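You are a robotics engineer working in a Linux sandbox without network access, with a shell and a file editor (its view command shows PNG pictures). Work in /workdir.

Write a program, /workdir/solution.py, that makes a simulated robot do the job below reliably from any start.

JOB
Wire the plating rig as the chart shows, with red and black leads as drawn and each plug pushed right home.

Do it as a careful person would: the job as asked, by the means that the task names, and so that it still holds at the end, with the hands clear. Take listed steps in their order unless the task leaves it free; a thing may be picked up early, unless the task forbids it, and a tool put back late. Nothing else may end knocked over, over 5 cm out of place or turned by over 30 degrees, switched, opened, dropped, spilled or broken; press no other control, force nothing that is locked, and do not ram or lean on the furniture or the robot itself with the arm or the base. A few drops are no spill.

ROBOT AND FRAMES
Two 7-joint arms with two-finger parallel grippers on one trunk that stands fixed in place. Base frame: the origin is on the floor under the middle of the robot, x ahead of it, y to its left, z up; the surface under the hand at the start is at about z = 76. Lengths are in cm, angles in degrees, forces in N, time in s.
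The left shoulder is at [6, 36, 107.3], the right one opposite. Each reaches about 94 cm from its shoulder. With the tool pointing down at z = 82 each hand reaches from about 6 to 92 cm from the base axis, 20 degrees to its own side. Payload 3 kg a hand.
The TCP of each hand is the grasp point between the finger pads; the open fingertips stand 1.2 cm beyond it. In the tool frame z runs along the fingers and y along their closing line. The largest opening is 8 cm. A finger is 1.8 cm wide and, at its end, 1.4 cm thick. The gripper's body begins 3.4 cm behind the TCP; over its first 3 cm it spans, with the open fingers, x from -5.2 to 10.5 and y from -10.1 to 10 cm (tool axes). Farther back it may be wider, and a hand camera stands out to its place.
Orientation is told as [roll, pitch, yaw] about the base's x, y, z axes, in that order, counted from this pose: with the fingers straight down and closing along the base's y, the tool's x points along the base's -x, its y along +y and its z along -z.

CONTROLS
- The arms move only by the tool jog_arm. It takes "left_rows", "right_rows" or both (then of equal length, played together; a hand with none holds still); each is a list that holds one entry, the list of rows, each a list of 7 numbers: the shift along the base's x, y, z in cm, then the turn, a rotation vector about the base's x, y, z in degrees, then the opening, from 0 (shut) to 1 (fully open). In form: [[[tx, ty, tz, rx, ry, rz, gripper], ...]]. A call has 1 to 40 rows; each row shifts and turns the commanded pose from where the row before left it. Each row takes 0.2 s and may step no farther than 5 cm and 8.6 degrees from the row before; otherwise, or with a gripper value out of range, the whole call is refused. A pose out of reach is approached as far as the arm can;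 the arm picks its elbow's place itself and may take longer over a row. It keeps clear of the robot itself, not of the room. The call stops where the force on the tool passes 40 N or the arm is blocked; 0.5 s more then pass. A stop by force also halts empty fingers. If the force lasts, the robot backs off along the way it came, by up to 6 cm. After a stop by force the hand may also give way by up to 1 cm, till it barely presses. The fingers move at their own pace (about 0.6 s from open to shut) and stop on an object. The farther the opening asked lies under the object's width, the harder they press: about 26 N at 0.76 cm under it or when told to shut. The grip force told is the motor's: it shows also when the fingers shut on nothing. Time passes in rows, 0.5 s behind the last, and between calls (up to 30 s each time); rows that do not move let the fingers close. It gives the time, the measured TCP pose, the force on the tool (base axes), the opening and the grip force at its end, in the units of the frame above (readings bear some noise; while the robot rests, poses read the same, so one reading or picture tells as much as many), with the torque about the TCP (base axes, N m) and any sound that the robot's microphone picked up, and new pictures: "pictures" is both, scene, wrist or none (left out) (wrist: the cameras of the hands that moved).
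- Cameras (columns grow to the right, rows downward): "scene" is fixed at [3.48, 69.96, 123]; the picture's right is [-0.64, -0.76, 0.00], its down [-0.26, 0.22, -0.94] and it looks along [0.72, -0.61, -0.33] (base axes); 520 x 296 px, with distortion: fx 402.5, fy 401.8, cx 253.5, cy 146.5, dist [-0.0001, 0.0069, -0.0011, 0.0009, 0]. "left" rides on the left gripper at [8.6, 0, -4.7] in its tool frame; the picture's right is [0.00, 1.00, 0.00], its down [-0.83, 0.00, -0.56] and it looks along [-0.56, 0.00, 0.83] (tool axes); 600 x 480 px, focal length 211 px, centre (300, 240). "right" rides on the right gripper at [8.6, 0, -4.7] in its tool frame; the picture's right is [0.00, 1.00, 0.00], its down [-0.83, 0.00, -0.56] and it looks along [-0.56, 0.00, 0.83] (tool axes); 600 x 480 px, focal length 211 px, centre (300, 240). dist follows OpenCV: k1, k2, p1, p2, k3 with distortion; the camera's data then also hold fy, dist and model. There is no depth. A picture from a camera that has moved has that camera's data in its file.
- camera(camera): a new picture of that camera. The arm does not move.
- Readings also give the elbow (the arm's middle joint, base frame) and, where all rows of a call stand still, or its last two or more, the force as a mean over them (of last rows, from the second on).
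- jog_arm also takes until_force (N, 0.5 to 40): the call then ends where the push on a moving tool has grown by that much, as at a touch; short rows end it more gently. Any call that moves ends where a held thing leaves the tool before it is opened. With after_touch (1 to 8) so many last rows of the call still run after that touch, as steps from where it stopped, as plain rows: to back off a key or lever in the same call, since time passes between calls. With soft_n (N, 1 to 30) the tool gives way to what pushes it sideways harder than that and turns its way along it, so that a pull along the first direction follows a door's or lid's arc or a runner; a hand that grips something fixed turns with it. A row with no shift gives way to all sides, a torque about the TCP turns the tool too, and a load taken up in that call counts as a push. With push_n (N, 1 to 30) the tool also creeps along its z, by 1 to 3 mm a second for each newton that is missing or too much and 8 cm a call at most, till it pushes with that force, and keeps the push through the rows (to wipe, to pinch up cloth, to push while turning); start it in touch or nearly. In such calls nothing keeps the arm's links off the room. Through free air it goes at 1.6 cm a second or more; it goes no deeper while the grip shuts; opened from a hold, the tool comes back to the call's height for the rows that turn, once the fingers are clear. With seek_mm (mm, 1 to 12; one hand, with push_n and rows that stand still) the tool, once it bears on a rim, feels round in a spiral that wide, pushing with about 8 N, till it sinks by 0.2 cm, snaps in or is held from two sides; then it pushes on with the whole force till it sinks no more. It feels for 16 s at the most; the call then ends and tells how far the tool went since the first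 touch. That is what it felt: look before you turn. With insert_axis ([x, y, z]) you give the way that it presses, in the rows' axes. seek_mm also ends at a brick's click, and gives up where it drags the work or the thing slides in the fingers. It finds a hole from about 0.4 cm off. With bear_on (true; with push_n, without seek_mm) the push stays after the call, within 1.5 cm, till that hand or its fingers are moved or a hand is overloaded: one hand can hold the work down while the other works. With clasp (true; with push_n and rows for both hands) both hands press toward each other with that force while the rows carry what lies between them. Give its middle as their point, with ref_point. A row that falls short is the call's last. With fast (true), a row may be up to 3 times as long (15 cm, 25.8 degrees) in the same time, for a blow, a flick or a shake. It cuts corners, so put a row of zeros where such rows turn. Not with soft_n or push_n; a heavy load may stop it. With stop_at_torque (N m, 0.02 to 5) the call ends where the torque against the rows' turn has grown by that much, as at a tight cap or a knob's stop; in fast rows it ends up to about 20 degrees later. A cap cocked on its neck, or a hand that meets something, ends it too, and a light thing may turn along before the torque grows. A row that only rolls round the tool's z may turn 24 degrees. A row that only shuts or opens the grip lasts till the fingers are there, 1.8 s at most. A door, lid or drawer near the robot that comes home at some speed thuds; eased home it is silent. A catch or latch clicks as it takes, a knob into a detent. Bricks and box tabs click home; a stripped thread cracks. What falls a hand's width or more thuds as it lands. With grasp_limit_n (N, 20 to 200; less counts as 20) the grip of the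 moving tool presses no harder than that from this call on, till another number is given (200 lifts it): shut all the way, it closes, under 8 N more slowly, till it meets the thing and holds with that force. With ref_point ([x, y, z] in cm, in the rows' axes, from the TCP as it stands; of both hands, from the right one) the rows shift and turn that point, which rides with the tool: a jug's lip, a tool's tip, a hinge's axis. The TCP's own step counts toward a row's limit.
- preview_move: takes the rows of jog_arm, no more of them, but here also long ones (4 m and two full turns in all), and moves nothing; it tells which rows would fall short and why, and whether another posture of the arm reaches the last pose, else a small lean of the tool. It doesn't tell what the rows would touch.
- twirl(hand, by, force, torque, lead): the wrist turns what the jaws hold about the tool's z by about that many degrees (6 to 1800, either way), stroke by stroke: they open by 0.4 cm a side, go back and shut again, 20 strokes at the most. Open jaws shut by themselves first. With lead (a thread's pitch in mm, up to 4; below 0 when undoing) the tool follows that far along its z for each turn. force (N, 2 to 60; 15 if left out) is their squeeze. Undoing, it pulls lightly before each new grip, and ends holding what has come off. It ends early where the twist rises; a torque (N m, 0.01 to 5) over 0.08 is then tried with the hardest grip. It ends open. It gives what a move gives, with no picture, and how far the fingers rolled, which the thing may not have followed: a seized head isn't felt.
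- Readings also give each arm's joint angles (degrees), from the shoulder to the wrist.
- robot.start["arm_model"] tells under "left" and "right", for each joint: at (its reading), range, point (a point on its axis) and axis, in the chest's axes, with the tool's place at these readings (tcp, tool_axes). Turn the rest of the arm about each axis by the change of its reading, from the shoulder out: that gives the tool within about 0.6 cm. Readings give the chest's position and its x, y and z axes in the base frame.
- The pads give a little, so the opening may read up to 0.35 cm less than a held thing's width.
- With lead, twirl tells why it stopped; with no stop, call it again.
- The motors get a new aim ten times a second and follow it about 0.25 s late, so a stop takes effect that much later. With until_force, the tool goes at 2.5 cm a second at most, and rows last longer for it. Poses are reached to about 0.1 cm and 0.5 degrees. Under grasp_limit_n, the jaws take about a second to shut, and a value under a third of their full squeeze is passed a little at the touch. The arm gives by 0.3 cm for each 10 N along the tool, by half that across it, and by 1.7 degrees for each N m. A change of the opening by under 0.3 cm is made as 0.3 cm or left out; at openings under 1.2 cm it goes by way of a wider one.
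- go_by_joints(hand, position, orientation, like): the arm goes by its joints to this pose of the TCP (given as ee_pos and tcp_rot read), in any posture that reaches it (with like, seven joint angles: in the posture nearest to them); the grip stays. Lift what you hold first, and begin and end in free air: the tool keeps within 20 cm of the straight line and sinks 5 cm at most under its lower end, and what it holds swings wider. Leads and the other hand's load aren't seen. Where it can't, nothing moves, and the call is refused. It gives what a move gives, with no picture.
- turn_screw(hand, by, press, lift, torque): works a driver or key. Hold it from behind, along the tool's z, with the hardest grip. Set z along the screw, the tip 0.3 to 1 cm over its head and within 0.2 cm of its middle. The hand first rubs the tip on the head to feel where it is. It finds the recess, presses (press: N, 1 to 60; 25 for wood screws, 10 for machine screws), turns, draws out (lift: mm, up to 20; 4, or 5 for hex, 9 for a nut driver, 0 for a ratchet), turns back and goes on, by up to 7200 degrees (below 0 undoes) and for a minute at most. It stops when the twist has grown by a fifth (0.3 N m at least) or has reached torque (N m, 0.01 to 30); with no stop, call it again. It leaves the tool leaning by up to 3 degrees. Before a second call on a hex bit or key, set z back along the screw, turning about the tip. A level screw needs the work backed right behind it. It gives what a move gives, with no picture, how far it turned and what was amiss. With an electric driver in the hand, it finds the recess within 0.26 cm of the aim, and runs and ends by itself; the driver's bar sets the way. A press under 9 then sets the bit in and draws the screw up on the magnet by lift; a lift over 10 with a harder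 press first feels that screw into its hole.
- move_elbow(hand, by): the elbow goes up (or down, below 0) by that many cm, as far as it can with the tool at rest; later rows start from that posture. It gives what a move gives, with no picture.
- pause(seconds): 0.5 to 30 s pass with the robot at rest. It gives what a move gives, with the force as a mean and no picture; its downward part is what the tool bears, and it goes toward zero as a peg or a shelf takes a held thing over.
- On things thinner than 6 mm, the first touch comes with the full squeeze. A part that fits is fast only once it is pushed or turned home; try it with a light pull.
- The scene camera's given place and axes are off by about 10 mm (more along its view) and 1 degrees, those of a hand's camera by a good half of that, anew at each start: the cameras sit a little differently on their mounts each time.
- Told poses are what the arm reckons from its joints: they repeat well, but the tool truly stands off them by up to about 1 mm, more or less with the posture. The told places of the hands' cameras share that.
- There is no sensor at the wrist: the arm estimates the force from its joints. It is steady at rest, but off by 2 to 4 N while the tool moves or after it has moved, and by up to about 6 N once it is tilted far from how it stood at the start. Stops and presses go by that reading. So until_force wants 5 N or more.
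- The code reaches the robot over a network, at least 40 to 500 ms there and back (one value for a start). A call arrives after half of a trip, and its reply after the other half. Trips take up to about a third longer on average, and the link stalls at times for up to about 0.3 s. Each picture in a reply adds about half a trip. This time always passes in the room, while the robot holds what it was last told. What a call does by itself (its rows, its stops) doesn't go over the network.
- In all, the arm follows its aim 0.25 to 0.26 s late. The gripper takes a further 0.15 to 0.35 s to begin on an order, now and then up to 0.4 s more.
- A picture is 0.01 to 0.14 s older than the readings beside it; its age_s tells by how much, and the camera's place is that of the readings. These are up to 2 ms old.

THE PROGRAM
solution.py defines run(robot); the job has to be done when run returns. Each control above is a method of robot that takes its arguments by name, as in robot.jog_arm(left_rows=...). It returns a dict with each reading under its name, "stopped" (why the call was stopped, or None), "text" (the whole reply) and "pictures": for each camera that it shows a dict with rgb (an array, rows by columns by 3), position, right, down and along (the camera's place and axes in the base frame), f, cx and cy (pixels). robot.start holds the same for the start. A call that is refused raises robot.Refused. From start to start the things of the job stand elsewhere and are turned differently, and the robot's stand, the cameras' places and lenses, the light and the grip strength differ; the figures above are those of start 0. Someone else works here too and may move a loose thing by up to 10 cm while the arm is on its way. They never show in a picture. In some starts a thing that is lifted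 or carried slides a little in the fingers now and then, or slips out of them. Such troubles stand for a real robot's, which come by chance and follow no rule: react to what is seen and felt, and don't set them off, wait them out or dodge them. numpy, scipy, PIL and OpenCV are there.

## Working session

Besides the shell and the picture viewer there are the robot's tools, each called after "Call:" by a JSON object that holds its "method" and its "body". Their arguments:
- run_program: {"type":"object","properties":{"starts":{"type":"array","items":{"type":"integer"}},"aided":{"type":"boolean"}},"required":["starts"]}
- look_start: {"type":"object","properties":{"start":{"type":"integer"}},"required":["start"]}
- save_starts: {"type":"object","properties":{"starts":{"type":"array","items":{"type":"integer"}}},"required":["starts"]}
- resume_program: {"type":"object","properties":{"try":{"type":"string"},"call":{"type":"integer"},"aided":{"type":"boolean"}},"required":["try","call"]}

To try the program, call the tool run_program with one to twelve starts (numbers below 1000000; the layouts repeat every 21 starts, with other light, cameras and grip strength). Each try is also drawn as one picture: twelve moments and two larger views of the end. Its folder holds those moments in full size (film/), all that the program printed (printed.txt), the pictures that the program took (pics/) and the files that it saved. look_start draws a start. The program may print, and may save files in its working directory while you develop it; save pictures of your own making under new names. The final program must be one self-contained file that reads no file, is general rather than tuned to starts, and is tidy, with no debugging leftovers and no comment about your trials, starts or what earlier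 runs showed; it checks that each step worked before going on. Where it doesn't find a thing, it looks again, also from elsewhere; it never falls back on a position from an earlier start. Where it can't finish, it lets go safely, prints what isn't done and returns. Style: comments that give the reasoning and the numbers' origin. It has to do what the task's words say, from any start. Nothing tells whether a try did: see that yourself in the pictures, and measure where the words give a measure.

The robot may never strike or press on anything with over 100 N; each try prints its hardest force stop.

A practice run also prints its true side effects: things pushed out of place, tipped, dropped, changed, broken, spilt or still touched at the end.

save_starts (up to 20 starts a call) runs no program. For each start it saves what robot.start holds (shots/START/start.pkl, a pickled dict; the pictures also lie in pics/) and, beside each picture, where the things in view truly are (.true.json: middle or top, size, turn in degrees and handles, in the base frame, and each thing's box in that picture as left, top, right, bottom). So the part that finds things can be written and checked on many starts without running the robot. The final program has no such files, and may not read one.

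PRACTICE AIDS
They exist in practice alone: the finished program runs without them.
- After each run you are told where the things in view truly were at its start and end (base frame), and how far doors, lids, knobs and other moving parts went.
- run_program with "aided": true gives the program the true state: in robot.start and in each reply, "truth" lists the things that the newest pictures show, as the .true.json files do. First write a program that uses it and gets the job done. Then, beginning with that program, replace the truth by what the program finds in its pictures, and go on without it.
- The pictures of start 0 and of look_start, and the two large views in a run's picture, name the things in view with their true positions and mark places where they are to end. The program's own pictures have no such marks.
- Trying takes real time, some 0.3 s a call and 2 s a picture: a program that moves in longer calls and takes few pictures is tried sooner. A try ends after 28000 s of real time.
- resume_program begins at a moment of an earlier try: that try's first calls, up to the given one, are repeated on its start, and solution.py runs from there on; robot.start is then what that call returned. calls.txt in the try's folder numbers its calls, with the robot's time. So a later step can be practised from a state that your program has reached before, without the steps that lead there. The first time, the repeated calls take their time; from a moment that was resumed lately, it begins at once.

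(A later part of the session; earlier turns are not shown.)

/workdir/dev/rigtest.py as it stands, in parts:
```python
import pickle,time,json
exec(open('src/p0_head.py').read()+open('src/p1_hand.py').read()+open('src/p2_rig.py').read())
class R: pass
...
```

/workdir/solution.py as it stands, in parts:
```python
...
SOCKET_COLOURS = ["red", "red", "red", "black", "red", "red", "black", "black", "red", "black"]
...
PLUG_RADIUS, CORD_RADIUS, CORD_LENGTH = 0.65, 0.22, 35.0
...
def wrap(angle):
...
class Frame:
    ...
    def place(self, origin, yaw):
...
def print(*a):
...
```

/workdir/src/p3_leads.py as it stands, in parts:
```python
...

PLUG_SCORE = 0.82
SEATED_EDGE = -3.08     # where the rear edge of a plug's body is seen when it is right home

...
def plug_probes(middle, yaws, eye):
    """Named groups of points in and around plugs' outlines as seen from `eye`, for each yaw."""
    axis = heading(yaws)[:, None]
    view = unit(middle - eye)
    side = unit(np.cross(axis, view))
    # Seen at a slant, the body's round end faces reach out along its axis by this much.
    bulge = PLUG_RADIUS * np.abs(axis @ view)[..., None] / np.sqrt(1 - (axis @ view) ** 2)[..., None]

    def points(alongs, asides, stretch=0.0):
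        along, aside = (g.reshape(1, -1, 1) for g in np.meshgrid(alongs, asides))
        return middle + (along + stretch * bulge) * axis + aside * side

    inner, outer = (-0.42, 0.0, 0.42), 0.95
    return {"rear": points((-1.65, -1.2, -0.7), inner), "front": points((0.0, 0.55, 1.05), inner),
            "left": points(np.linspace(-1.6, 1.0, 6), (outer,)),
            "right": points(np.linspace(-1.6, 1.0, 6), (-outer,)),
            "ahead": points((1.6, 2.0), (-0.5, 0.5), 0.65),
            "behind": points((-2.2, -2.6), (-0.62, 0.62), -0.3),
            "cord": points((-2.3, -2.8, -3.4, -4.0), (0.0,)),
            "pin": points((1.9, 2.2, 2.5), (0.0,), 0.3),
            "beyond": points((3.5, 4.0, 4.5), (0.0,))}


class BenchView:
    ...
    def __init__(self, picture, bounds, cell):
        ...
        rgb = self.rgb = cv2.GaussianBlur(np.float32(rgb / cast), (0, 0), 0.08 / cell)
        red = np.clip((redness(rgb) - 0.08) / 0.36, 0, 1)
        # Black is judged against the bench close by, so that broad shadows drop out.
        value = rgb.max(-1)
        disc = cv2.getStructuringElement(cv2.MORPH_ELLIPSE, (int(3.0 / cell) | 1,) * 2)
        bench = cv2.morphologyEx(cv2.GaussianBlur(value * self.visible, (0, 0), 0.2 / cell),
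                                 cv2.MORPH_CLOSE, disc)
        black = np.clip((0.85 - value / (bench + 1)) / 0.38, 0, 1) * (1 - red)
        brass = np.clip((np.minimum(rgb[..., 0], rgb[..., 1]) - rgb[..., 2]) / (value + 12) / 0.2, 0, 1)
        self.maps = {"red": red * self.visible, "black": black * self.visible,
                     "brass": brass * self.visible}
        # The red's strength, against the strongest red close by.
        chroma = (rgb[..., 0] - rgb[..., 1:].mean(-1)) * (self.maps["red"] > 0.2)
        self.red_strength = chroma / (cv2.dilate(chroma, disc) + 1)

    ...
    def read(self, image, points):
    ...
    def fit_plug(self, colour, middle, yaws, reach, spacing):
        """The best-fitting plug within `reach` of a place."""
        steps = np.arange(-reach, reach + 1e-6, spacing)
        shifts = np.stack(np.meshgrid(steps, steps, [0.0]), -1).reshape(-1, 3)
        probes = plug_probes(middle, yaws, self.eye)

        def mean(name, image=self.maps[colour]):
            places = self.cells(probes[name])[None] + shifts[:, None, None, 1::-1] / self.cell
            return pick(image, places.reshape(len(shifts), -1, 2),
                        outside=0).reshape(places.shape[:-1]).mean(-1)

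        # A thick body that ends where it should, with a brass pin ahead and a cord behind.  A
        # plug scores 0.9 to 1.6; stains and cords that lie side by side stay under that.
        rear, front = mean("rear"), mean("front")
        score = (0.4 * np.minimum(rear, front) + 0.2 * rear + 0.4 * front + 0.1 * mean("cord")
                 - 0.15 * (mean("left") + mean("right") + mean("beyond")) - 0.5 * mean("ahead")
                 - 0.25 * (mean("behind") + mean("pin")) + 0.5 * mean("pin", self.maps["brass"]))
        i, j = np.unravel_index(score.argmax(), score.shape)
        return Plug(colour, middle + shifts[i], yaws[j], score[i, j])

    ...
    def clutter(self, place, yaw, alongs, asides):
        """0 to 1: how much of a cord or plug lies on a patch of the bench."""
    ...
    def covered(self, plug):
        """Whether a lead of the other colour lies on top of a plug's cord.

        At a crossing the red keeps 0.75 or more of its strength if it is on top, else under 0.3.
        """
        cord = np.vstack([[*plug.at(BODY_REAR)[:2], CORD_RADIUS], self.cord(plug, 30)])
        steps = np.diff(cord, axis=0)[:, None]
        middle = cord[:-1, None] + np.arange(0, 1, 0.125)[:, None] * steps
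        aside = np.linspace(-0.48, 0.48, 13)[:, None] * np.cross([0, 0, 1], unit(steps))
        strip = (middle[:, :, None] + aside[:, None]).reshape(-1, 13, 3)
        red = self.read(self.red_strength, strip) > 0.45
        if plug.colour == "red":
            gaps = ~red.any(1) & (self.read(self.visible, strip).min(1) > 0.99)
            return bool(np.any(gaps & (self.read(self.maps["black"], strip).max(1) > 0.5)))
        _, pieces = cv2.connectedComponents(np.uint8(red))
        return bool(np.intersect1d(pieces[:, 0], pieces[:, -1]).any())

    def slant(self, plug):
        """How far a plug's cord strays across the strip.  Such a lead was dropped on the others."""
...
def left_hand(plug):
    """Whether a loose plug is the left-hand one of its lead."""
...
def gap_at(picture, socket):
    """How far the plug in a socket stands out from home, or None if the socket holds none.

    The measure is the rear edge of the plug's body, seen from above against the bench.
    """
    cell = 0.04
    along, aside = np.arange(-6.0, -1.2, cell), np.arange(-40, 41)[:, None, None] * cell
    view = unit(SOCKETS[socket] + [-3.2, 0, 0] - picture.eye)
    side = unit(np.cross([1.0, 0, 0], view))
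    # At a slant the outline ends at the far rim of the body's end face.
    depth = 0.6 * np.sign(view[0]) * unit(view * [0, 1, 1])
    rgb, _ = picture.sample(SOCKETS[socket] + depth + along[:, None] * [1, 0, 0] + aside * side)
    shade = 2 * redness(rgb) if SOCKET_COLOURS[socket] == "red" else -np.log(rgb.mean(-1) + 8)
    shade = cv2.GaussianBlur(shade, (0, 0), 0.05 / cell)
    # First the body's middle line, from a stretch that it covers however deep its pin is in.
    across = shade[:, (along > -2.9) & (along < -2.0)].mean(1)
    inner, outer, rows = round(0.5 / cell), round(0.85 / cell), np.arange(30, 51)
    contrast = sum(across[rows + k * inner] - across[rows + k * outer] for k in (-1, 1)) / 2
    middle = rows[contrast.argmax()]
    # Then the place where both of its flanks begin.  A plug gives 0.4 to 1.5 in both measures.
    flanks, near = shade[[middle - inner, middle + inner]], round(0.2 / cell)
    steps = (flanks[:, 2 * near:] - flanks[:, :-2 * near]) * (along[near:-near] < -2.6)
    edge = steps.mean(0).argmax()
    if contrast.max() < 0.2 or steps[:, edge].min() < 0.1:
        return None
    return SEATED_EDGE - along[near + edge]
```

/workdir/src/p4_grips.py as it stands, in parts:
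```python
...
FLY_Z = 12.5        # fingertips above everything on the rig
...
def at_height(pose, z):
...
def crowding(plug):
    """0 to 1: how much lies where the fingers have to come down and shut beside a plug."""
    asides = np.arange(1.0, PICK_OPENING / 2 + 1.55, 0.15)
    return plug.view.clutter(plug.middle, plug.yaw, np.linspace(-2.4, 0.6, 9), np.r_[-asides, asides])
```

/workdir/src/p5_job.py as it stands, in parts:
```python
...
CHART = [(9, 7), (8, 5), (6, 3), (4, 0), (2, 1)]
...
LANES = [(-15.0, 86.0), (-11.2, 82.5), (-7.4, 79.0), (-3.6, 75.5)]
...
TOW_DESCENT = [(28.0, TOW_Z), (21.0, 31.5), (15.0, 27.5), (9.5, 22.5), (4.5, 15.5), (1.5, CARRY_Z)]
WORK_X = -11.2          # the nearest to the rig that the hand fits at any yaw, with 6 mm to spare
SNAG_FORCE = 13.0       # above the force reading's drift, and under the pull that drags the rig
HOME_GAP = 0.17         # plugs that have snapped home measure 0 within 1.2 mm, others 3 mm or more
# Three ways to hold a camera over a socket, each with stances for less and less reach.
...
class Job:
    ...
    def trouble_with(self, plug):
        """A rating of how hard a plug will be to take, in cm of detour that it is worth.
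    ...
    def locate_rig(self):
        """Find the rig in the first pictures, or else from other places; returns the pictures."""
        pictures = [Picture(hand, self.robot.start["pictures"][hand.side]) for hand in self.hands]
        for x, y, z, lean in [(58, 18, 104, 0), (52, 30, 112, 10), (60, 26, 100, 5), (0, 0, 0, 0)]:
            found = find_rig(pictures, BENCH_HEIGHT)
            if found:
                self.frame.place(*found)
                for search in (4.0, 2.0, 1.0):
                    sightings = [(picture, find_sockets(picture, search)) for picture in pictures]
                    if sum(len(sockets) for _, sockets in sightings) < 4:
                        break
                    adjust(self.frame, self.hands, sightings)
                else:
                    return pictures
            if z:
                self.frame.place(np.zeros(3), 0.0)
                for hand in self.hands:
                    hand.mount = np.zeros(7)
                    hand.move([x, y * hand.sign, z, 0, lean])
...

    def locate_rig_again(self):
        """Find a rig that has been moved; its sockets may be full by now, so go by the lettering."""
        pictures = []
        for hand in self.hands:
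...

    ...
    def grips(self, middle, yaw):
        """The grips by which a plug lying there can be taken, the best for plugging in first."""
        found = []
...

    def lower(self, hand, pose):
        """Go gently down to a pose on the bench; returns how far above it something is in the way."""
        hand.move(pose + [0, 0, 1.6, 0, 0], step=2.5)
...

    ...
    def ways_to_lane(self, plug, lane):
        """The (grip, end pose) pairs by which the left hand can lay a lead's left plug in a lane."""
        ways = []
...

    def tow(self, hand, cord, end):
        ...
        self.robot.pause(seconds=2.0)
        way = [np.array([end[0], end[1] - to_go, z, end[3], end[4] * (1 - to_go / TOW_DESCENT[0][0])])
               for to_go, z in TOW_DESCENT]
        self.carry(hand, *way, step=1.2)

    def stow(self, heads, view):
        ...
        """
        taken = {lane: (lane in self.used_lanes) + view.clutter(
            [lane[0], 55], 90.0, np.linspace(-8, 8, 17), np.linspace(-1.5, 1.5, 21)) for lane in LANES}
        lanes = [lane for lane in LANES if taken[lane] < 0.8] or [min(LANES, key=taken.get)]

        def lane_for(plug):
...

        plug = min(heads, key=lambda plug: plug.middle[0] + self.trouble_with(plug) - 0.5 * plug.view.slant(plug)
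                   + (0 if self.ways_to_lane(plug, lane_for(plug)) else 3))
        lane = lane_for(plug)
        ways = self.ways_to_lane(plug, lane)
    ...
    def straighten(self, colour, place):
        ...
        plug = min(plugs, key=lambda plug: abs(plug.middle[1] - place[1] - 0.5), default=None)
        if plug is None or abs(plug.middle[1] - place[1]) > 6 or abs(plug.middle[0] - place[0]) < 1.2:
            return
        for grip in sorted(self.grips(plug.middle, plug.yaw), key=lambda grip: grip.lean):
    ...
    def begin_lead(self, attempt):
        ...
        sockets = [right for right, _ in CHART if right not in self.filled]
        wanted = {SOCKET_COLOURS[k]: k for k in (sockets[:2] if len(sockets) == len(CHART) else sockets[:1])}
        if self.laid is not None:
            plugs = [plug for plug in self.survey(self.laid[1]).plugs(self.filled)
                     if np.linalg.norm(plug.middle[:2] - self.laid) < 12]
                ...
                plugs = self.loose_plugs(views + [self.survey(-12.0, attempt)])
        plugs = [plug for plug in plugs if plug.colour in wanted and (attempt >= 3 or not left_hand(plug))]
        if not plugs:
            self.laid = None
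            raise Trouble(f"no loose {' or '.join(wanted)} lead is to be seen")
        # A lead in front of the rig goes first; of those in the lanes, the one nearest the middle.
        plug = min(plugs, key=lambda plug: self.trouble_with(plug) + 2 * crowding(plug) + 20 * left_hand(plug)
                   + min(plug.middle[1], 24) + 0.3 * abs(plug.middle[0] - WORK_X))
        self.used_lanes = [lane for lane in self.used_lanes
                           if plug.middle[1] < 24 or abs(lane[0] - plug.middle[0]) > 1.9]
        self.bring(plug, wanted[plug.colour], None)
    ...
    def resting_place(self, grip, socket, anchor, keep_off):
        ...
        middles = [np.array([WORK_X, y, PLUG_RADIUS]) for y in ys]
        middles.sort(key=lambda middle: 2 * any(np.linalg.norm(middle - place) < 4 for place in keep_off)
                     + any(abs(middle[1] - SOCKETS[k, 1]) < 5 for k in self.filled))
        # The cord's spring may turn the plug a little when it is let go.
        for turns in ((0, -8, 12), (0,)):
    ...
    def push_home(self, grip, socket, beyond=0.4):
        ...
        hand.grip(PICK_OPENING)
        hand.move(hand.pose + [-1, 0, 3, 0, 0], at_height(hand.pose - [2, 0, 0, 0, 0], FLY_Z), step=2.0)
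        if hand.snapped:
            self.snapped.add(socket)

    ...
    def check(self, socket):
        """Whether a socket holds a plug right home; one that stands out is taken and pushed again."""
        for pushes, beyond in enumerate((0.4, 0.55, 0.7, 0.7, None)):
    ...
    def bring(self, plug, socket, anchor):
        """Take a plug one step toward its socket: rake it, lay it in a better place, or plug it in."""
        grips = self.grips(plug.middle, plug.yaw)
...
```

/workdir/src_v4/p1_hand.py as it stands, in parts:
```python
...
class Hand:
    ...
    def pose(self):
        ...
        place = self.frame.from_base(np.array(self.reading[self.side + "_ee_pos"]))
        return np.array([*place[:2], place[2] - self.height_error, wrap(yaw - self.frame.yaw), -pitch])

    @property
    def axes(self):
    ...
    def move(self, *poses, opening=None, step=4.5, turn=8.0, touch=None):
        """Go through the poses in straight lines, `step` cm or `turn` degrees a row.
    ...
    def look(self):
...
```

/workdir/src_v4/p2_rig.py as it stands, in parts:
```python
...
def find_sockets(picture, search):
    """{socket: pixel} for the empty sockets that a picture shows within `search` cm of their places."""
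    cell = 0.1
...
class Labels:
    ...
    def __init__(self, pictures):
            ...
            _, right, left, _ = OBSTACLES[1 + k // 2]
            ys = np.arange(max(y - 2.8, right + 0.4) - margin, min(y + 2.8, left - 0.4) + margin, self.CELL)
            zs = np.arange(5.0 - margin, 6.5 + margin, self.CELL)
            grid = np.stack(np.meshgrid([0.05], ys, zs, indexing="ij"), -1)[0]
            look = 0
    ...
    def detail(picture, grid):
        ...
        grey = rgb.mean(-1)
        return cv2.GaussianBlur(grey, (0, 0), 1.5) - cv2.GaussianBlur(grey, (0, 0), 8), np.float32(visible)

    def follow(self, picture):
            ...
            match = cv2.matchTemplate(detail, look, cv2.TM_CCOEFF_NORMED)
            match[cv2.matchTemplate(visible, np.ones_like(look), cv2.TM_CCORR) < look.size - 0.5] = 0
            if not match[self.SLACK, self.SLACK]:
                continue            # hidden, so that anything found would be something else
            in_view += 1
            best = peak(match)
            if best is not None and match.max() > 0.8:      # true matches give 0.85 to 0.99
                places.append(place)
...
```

View /workdir/dev/a.png

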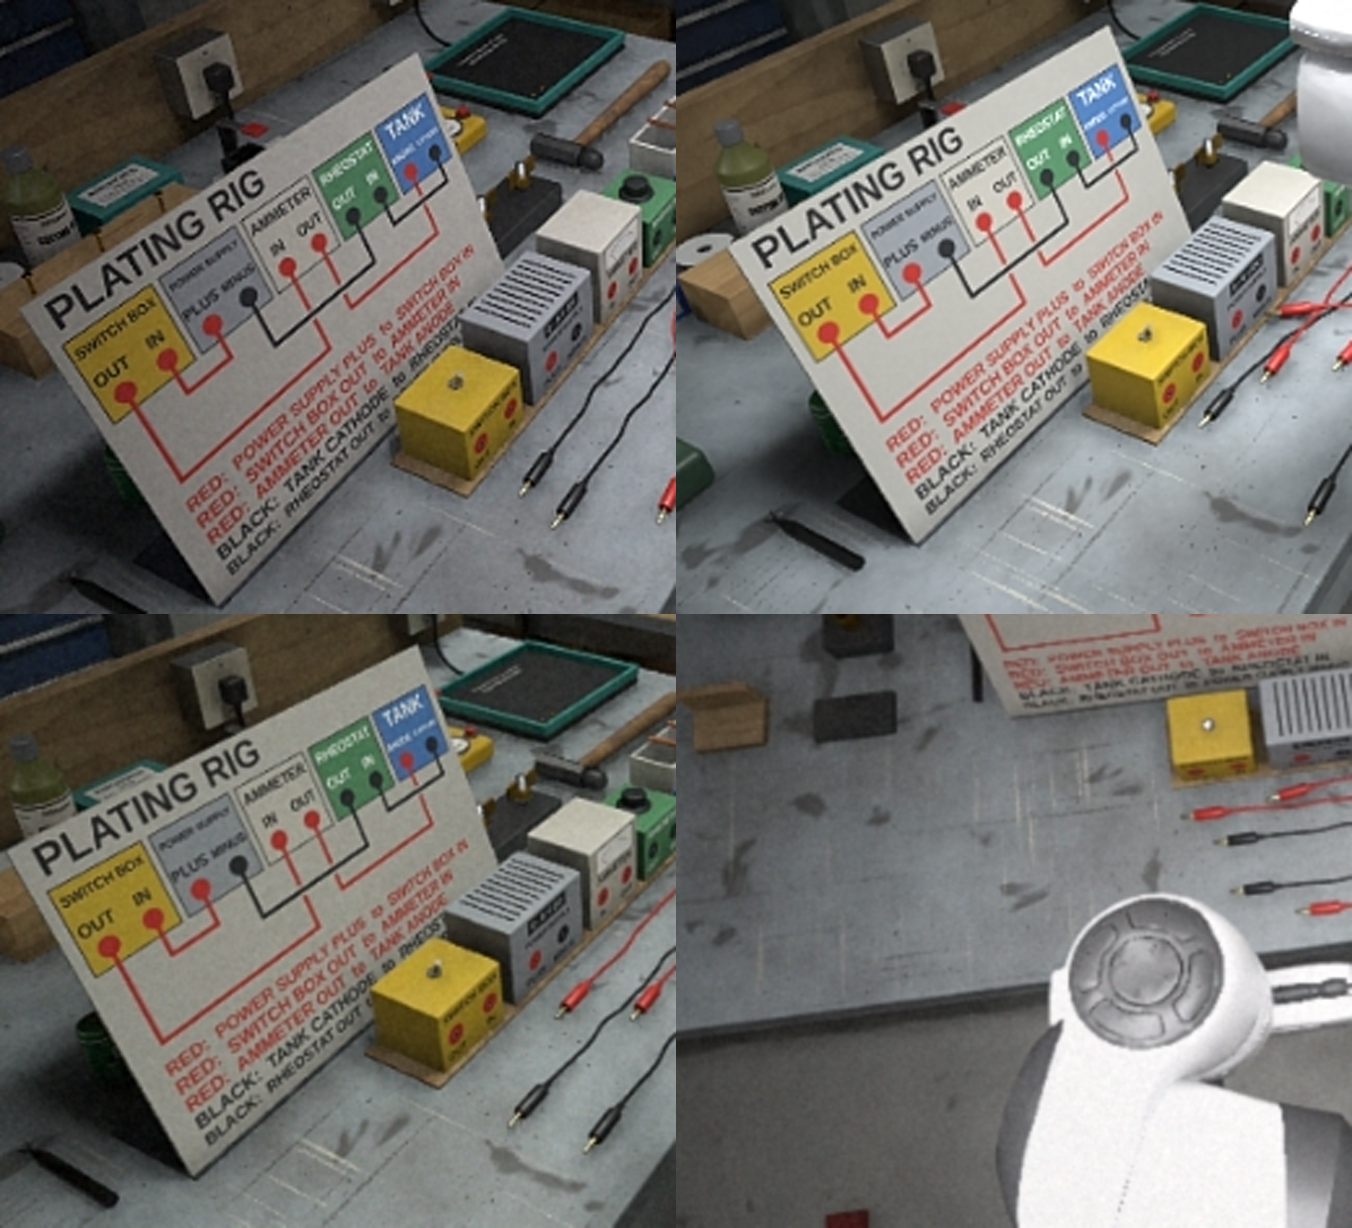

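```bash
cd /workdir && cp -r src src_v5 && python3 - <<'E'
import re
def sub(f,a,b):
    p='src/'+f; s=open(p).read(); assert s.count(a)==1,(f,a,s.count(a)); open(p,'w').write(s.replace(a,b))
sub('p1_hand.py','''        return np.array([*place[:2], place[2] - self.height_error, wrap(yaw - self.frame.yaw), -pitch])
''','''        return np.array([*place[:2], place[2] - self.height_error,
                         wrap(yaw - self.frame.yaw), -pitch])
''')
sub('p2_rig.py','''"""{socket: pixel} for the empty sockets that a picture shows within `search` cm of their places."""''',
 '''"""{socket: pixel} for the empty sockets that are seen within `search` cm of their places."""''')
sub('p2_rig.py','''            ys = np.arange(max(y - 2.8, right + 0.4) - margin, min(y + 2.8, left - 0.4) + margin, self.CELL)
''','''            ys = np.arange(max(y - 2.8, right + 0.4) - margin, min(y + 2.8, left - 0.4) + margin,
                           self.CELL)
''')
sub('p2_rig.py','''        return cv2.GaussianBlur(grey, (0, 0), 1.5) - cv2.GaussianBlur(grey, (0, 0), 8), np.float32(visible)
''','''        return (cv2.GaussianBlur(grey, (0, 0), 1.5) - cv2.GaussianBlur(grey, (0, 0), 8),
                np.float32(visible))
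''')
sub('p2_rig.py','''            match[cv2.matchTemplate(visible, np.ones_like(look), cv2.TM_CCORR) < look.size - 0.5] = 0
''','''            match[cv2.matchTemplate(visible, np.ones_like(look), cv2.TM_CCORR)
                  < look.size - 0.5] = 0
''')
sub('p2_rig.py','''match.max() > 0.8:      # true matches give 0.85 to 0.99''','''match.max() > 0.8:      # 1, less an allowance for blur''')
sub('p3_leads.py','''    bulge = PLUG_RADIUS * np.abs(axis @ view)[..., None] / np.sqrt(1 - (axis @ view) ** 2)[..., None]
''','''    bulge = (PLUG_RADIUS * np.abs(axis @ view)[..., None]
             / np.sqrt(1 - (axis @ view) ** 2)[..., None])
''')
sub('p3_leads.py','''        brass = np.clip((np.minimum(rgb[..., 0], rgb[..., 1]) - rgb[..., 2]) / (value + 12) / 0.2, 0, 1)
''','''        brass = np.clip((np.minimum(rgb[..., 0], rgb[..., 1]) - rgb[..., 2])
                        / (value + 12) / 0.2, 0, 1)
''')
sub('p3_leads.py','''PLUG_SCORE = 0.82
''','''PLUG_SCORE = 0.82       # about half of a perfect fit, which scores 1.6
''')
sub('p3_leads.py','''        # A thick body that ends where it should, with a brass pin ahead and a cord behind.  A
        # plug scores 0.9 to 1.6; stains and cords that lie side by side stay under that.
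''','''        # A thick body that ends where it should, with a brass pin ahead and a cord behind.
        # Stains, and cords that lie side by side, lose by what lies around them.
''')
sub('p3_leads.py','''        At a crossing the red keeps 0.75 or more of its strength if it is on top, else under 0.3.
''','''        At a crossing the red keeps most of its strength if it is on top, and else loses most.
''')
sub('p3_leads.py','''    # Then the place where both of its flanks begin.  A plug gives 0.4 to 1.5 in both measures.
''','''    # Then the place where both of its flanks begin.  An empty socket has no contrast in either.
''')
sub('p4_grips.py','''    return plug.view.clutter(plug.middle, plug.yaw, np.linspace(-2.4, 0.6, 9), np.r_[-asides, asides])''',
'''    return plug.view.clutter(plug.middle, plug.yaw, np.linspace(-2.4, 0.6, 9),
                             np.r_[-asides, asides])''')
f='p5_job.py'
sub(f,'''# plugs that have snapped home measure 0 within 1.2 mm, others 3 mm or more''','''# over the cameras' 1.2 mm error, well under where the socket's spring bites''')
sub(f,'''        for x, y, z, lean in [(58, 18, 104, 0), (52, 30, 112, 10), (60, 26, 100, 5), (0, 0, 0, 0)]:
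''','''        # Where to look next, as the left hand's (x, y, z, lean) in the base frame.
        for elsewhere in [(58, 18, 104, 0), (52, 30, 112, 10), (60, 26, 100, 5), None]:
''')
sub(f,'''            if z:
                self.frame.place(np.zeros(3), 0.0)
''','''            if elsewhere:
                x, y, z, lean = elsewhere
                self.frame.place(np.zeros(3), 0.0)
''')
sub(f,'''"""Find a rig that has been moved; its sockets may be full by now, so go by the lettering."""''','''"""Find a rig that has been moved.  Its sockets may be full, so go by the lettering."""''')
sub(f,'''"""The grips by which a plug lying there can be taken, the best for plugging in first."""''','''"""The grips by which a plug lying there can be taken, the best for plugging in first."""''')
sub(f,'''"""Go gently down to a pose on the bench; returns how far above it something is in the way."""''','''"""Go gently down to a pose; returns how far above it something is in the way."""''')
sub(f,'''"""The (grip, end pose) pairs by which the left hand can lay a lead's left plug in a lane."""''','''"""The (grip, end pose) pairs by which the left hand can lay a left plug in a lane."""''')
sub(f,'''        way = [np.array([end[0], end[1] - to_go, z, end[3], end[4] * (1 - to_go / TOW_DESCENT[0][0])])
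               for to_go, z in TOW_DESCENT]
''','''        way = [np.array([end[0], end[1] - to_go, z, end[3],
                         end[4] * (1 - to_go / TOW_DESCENT[0][0])]) for to_go, z in TOW_DESCENT]
''')
sub(f,'''        taken = {lane: (lane in self.used_lanes) + view.clutter(
            [lane[0], 55], 90.0, np.linspace(-8, 8, 17), np.linspace(-1.5, 1.5, 21)) for lane in LANES}
''','''        taken = {lane: (lane in self.used_lanes) + view.clutter(
            [lane[0], 55], 90.0, np.linspace(-8, 8, 17), np.linspace(-1.5, 1.5, 21))
            for lane in LANES}
''')
sub(f,'''        plug = min(heads, key=lambda plug: plug.middle[0] + self.trouble_with(plug) - 0.5 * plug.view.slant(plug)
                   + (0 if self.ways_to_lane(plug, lane_for(plug)) else 3))
''','''        # First the lead that lies farthest from the rig or on top, and that needs no raking.
        plug = min(heads, key=lambda plug: plug.middle[0] + self.trouble_with(plug)
                   - 0.5 * plug.view.slant(plug)
                   + (0 if self.ways_to_lane(plug, lane_for(plug)) else 3))
''')
sub(f,'''        if plug is None or abs(plug.middle[1] - place[1]) > 6 or abs(plug.middle[0] - place[0]) < 1.2:
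''','''        if (plug is None or abs(plug.middle[1] - place[1]) > 6
                or abs(plug.middle[0] - place[0]) < 1.2):
''')
sub(f,'''        wanted = {SOCKET_COLOURS[k]: k for k in (sockets[:2] if len(sockets) == len(CHART) else sockets[:1])}
''','''        wanted = {SOCKET_COLOURS[k]: k
                  for k in (sockets[:2] if len(sockets) == len(CHART) else sockets[:1])}
''')
sub(f,'''        plugs = [plug for plug in plugs if plug.colour in wanted and (attempt >= 3 or not left_hand(plug))]
''','''        plugs = [plug for plug in plugs
                 if plug.colour in wanted and (attempt >= 3 or not left_hand(plug))]
''')
sub(f,'''        plug = min(plugs, key=lambda plug: self.trouble_with(plug) + 2 * crowding(plug) + 20 * left_hand(plug)
                   + min(plug.middle[1], 24) + 0.3 * abs(plug.middle[0] - WORK_X))
''','''        plug = min(plugs, key=lambda plug: self.trouble_with(plug) + 2 * crowding(plug)
                   + 20 * left_hand(plug) + min(plug.middle[1], 24)
                   + 0.3 * abs(plug.middle[0] - WORK_X))
''')
sub(f,'''        middles.sort(key=lambda middle: 2 * any(np.linalg.norm(middle - place) < 4 for place in keep_off)
''','''        middles.sort(key=lambda middle:
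                     2 * any(np.linalg.norm(middle - place) < 4 for place in keep_off)
''')
sub(f,'''        hand.move(hand.pose + [-1, 0, 3, 0, 0], at_height(hand.pose - [2, 0, 0, 0, 0], FLY_Z), step=2.0)
''','''        hand.move(hand.pose + [-1, 0, 3, 0, 0], at_height(hand.pose - [2, 0, 0, 0, 0], FLY_Z),
                  step=2.0)
''')
sub(f,'''"""Whether a socket holds a plug right home; one that stands out is taken and pushed again."""''','''"""Whether a socket holds a plug right home; one that stands out is pushed again."""''')
sub(f,'''"""Take a plug one step toward its socket: rake it, lay it in a better place, or plug it in."""''','''"""Take a plug one step toward its socket: rake it, lay it down better, or plug it in."""''')
E
awk 'length>100{print FILENAME":"FNR": "length": "$0}' src/*.py
python3 - <<'E'
import ast,glob,difflib
def norm(d):
    t=ast.parse(''.join(open(f).read() for f in sorted(glob.glob('/workdir/%s/p*.py'%d))))
    for n in ast.walk(t):
        if isinstance(n,(ast.FunctionDef,ast.ClassDef,ast.Module)) and ast.get_docstring(n): n.body=n.body[1:] or [ast.Pass()]
    return ast.unparse(t).split('\n')
print('\n'.join(difflib.unified_diff(norm('src_v5'),norm('src'),lineterm='',n=1)))
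E
dev/mk.sh; python3 -m pyflakes solution.py 2>&1 | head; grep -nE "open\(|pickle|truth|import " solution.py; grep -niE "#.*(trial|run [0-9]|start [0-9]|earlier|layout|seen in)" solution.py
```

```text
--- 
+++ 
@@ -642,3 +642,3 @@
         pictures = [Picture(hand, self.robot.start['pictures'][hand.side]) for hand in self.hands]
-        for x, y, z, lean in [(58, 18, 104, 0), (52, 30, 112, 10), (60, 26, 100, 5), (0, 0, 0, 0)]:
+        for elsewhere in [(58, 18, 104, 0), (52, 30, 112, 10), (60, 26, 100, 5), None]:
             found = find_rig(pictures, BENCH_HEIGHT)
@@ -653,3 +653,4 @@
                     return pictures
-            if z:
+            if elsewhere:
+                x, y, z, lean = elsewhere
                 self.frame.place(np.zeros(3), 0.0)
python3.13: No module named pyflakes
21:import cv2
22:import numpy as np
23:from scipy.optimize import least_squares
24:from scipy.spatial.transform import Rotation
```

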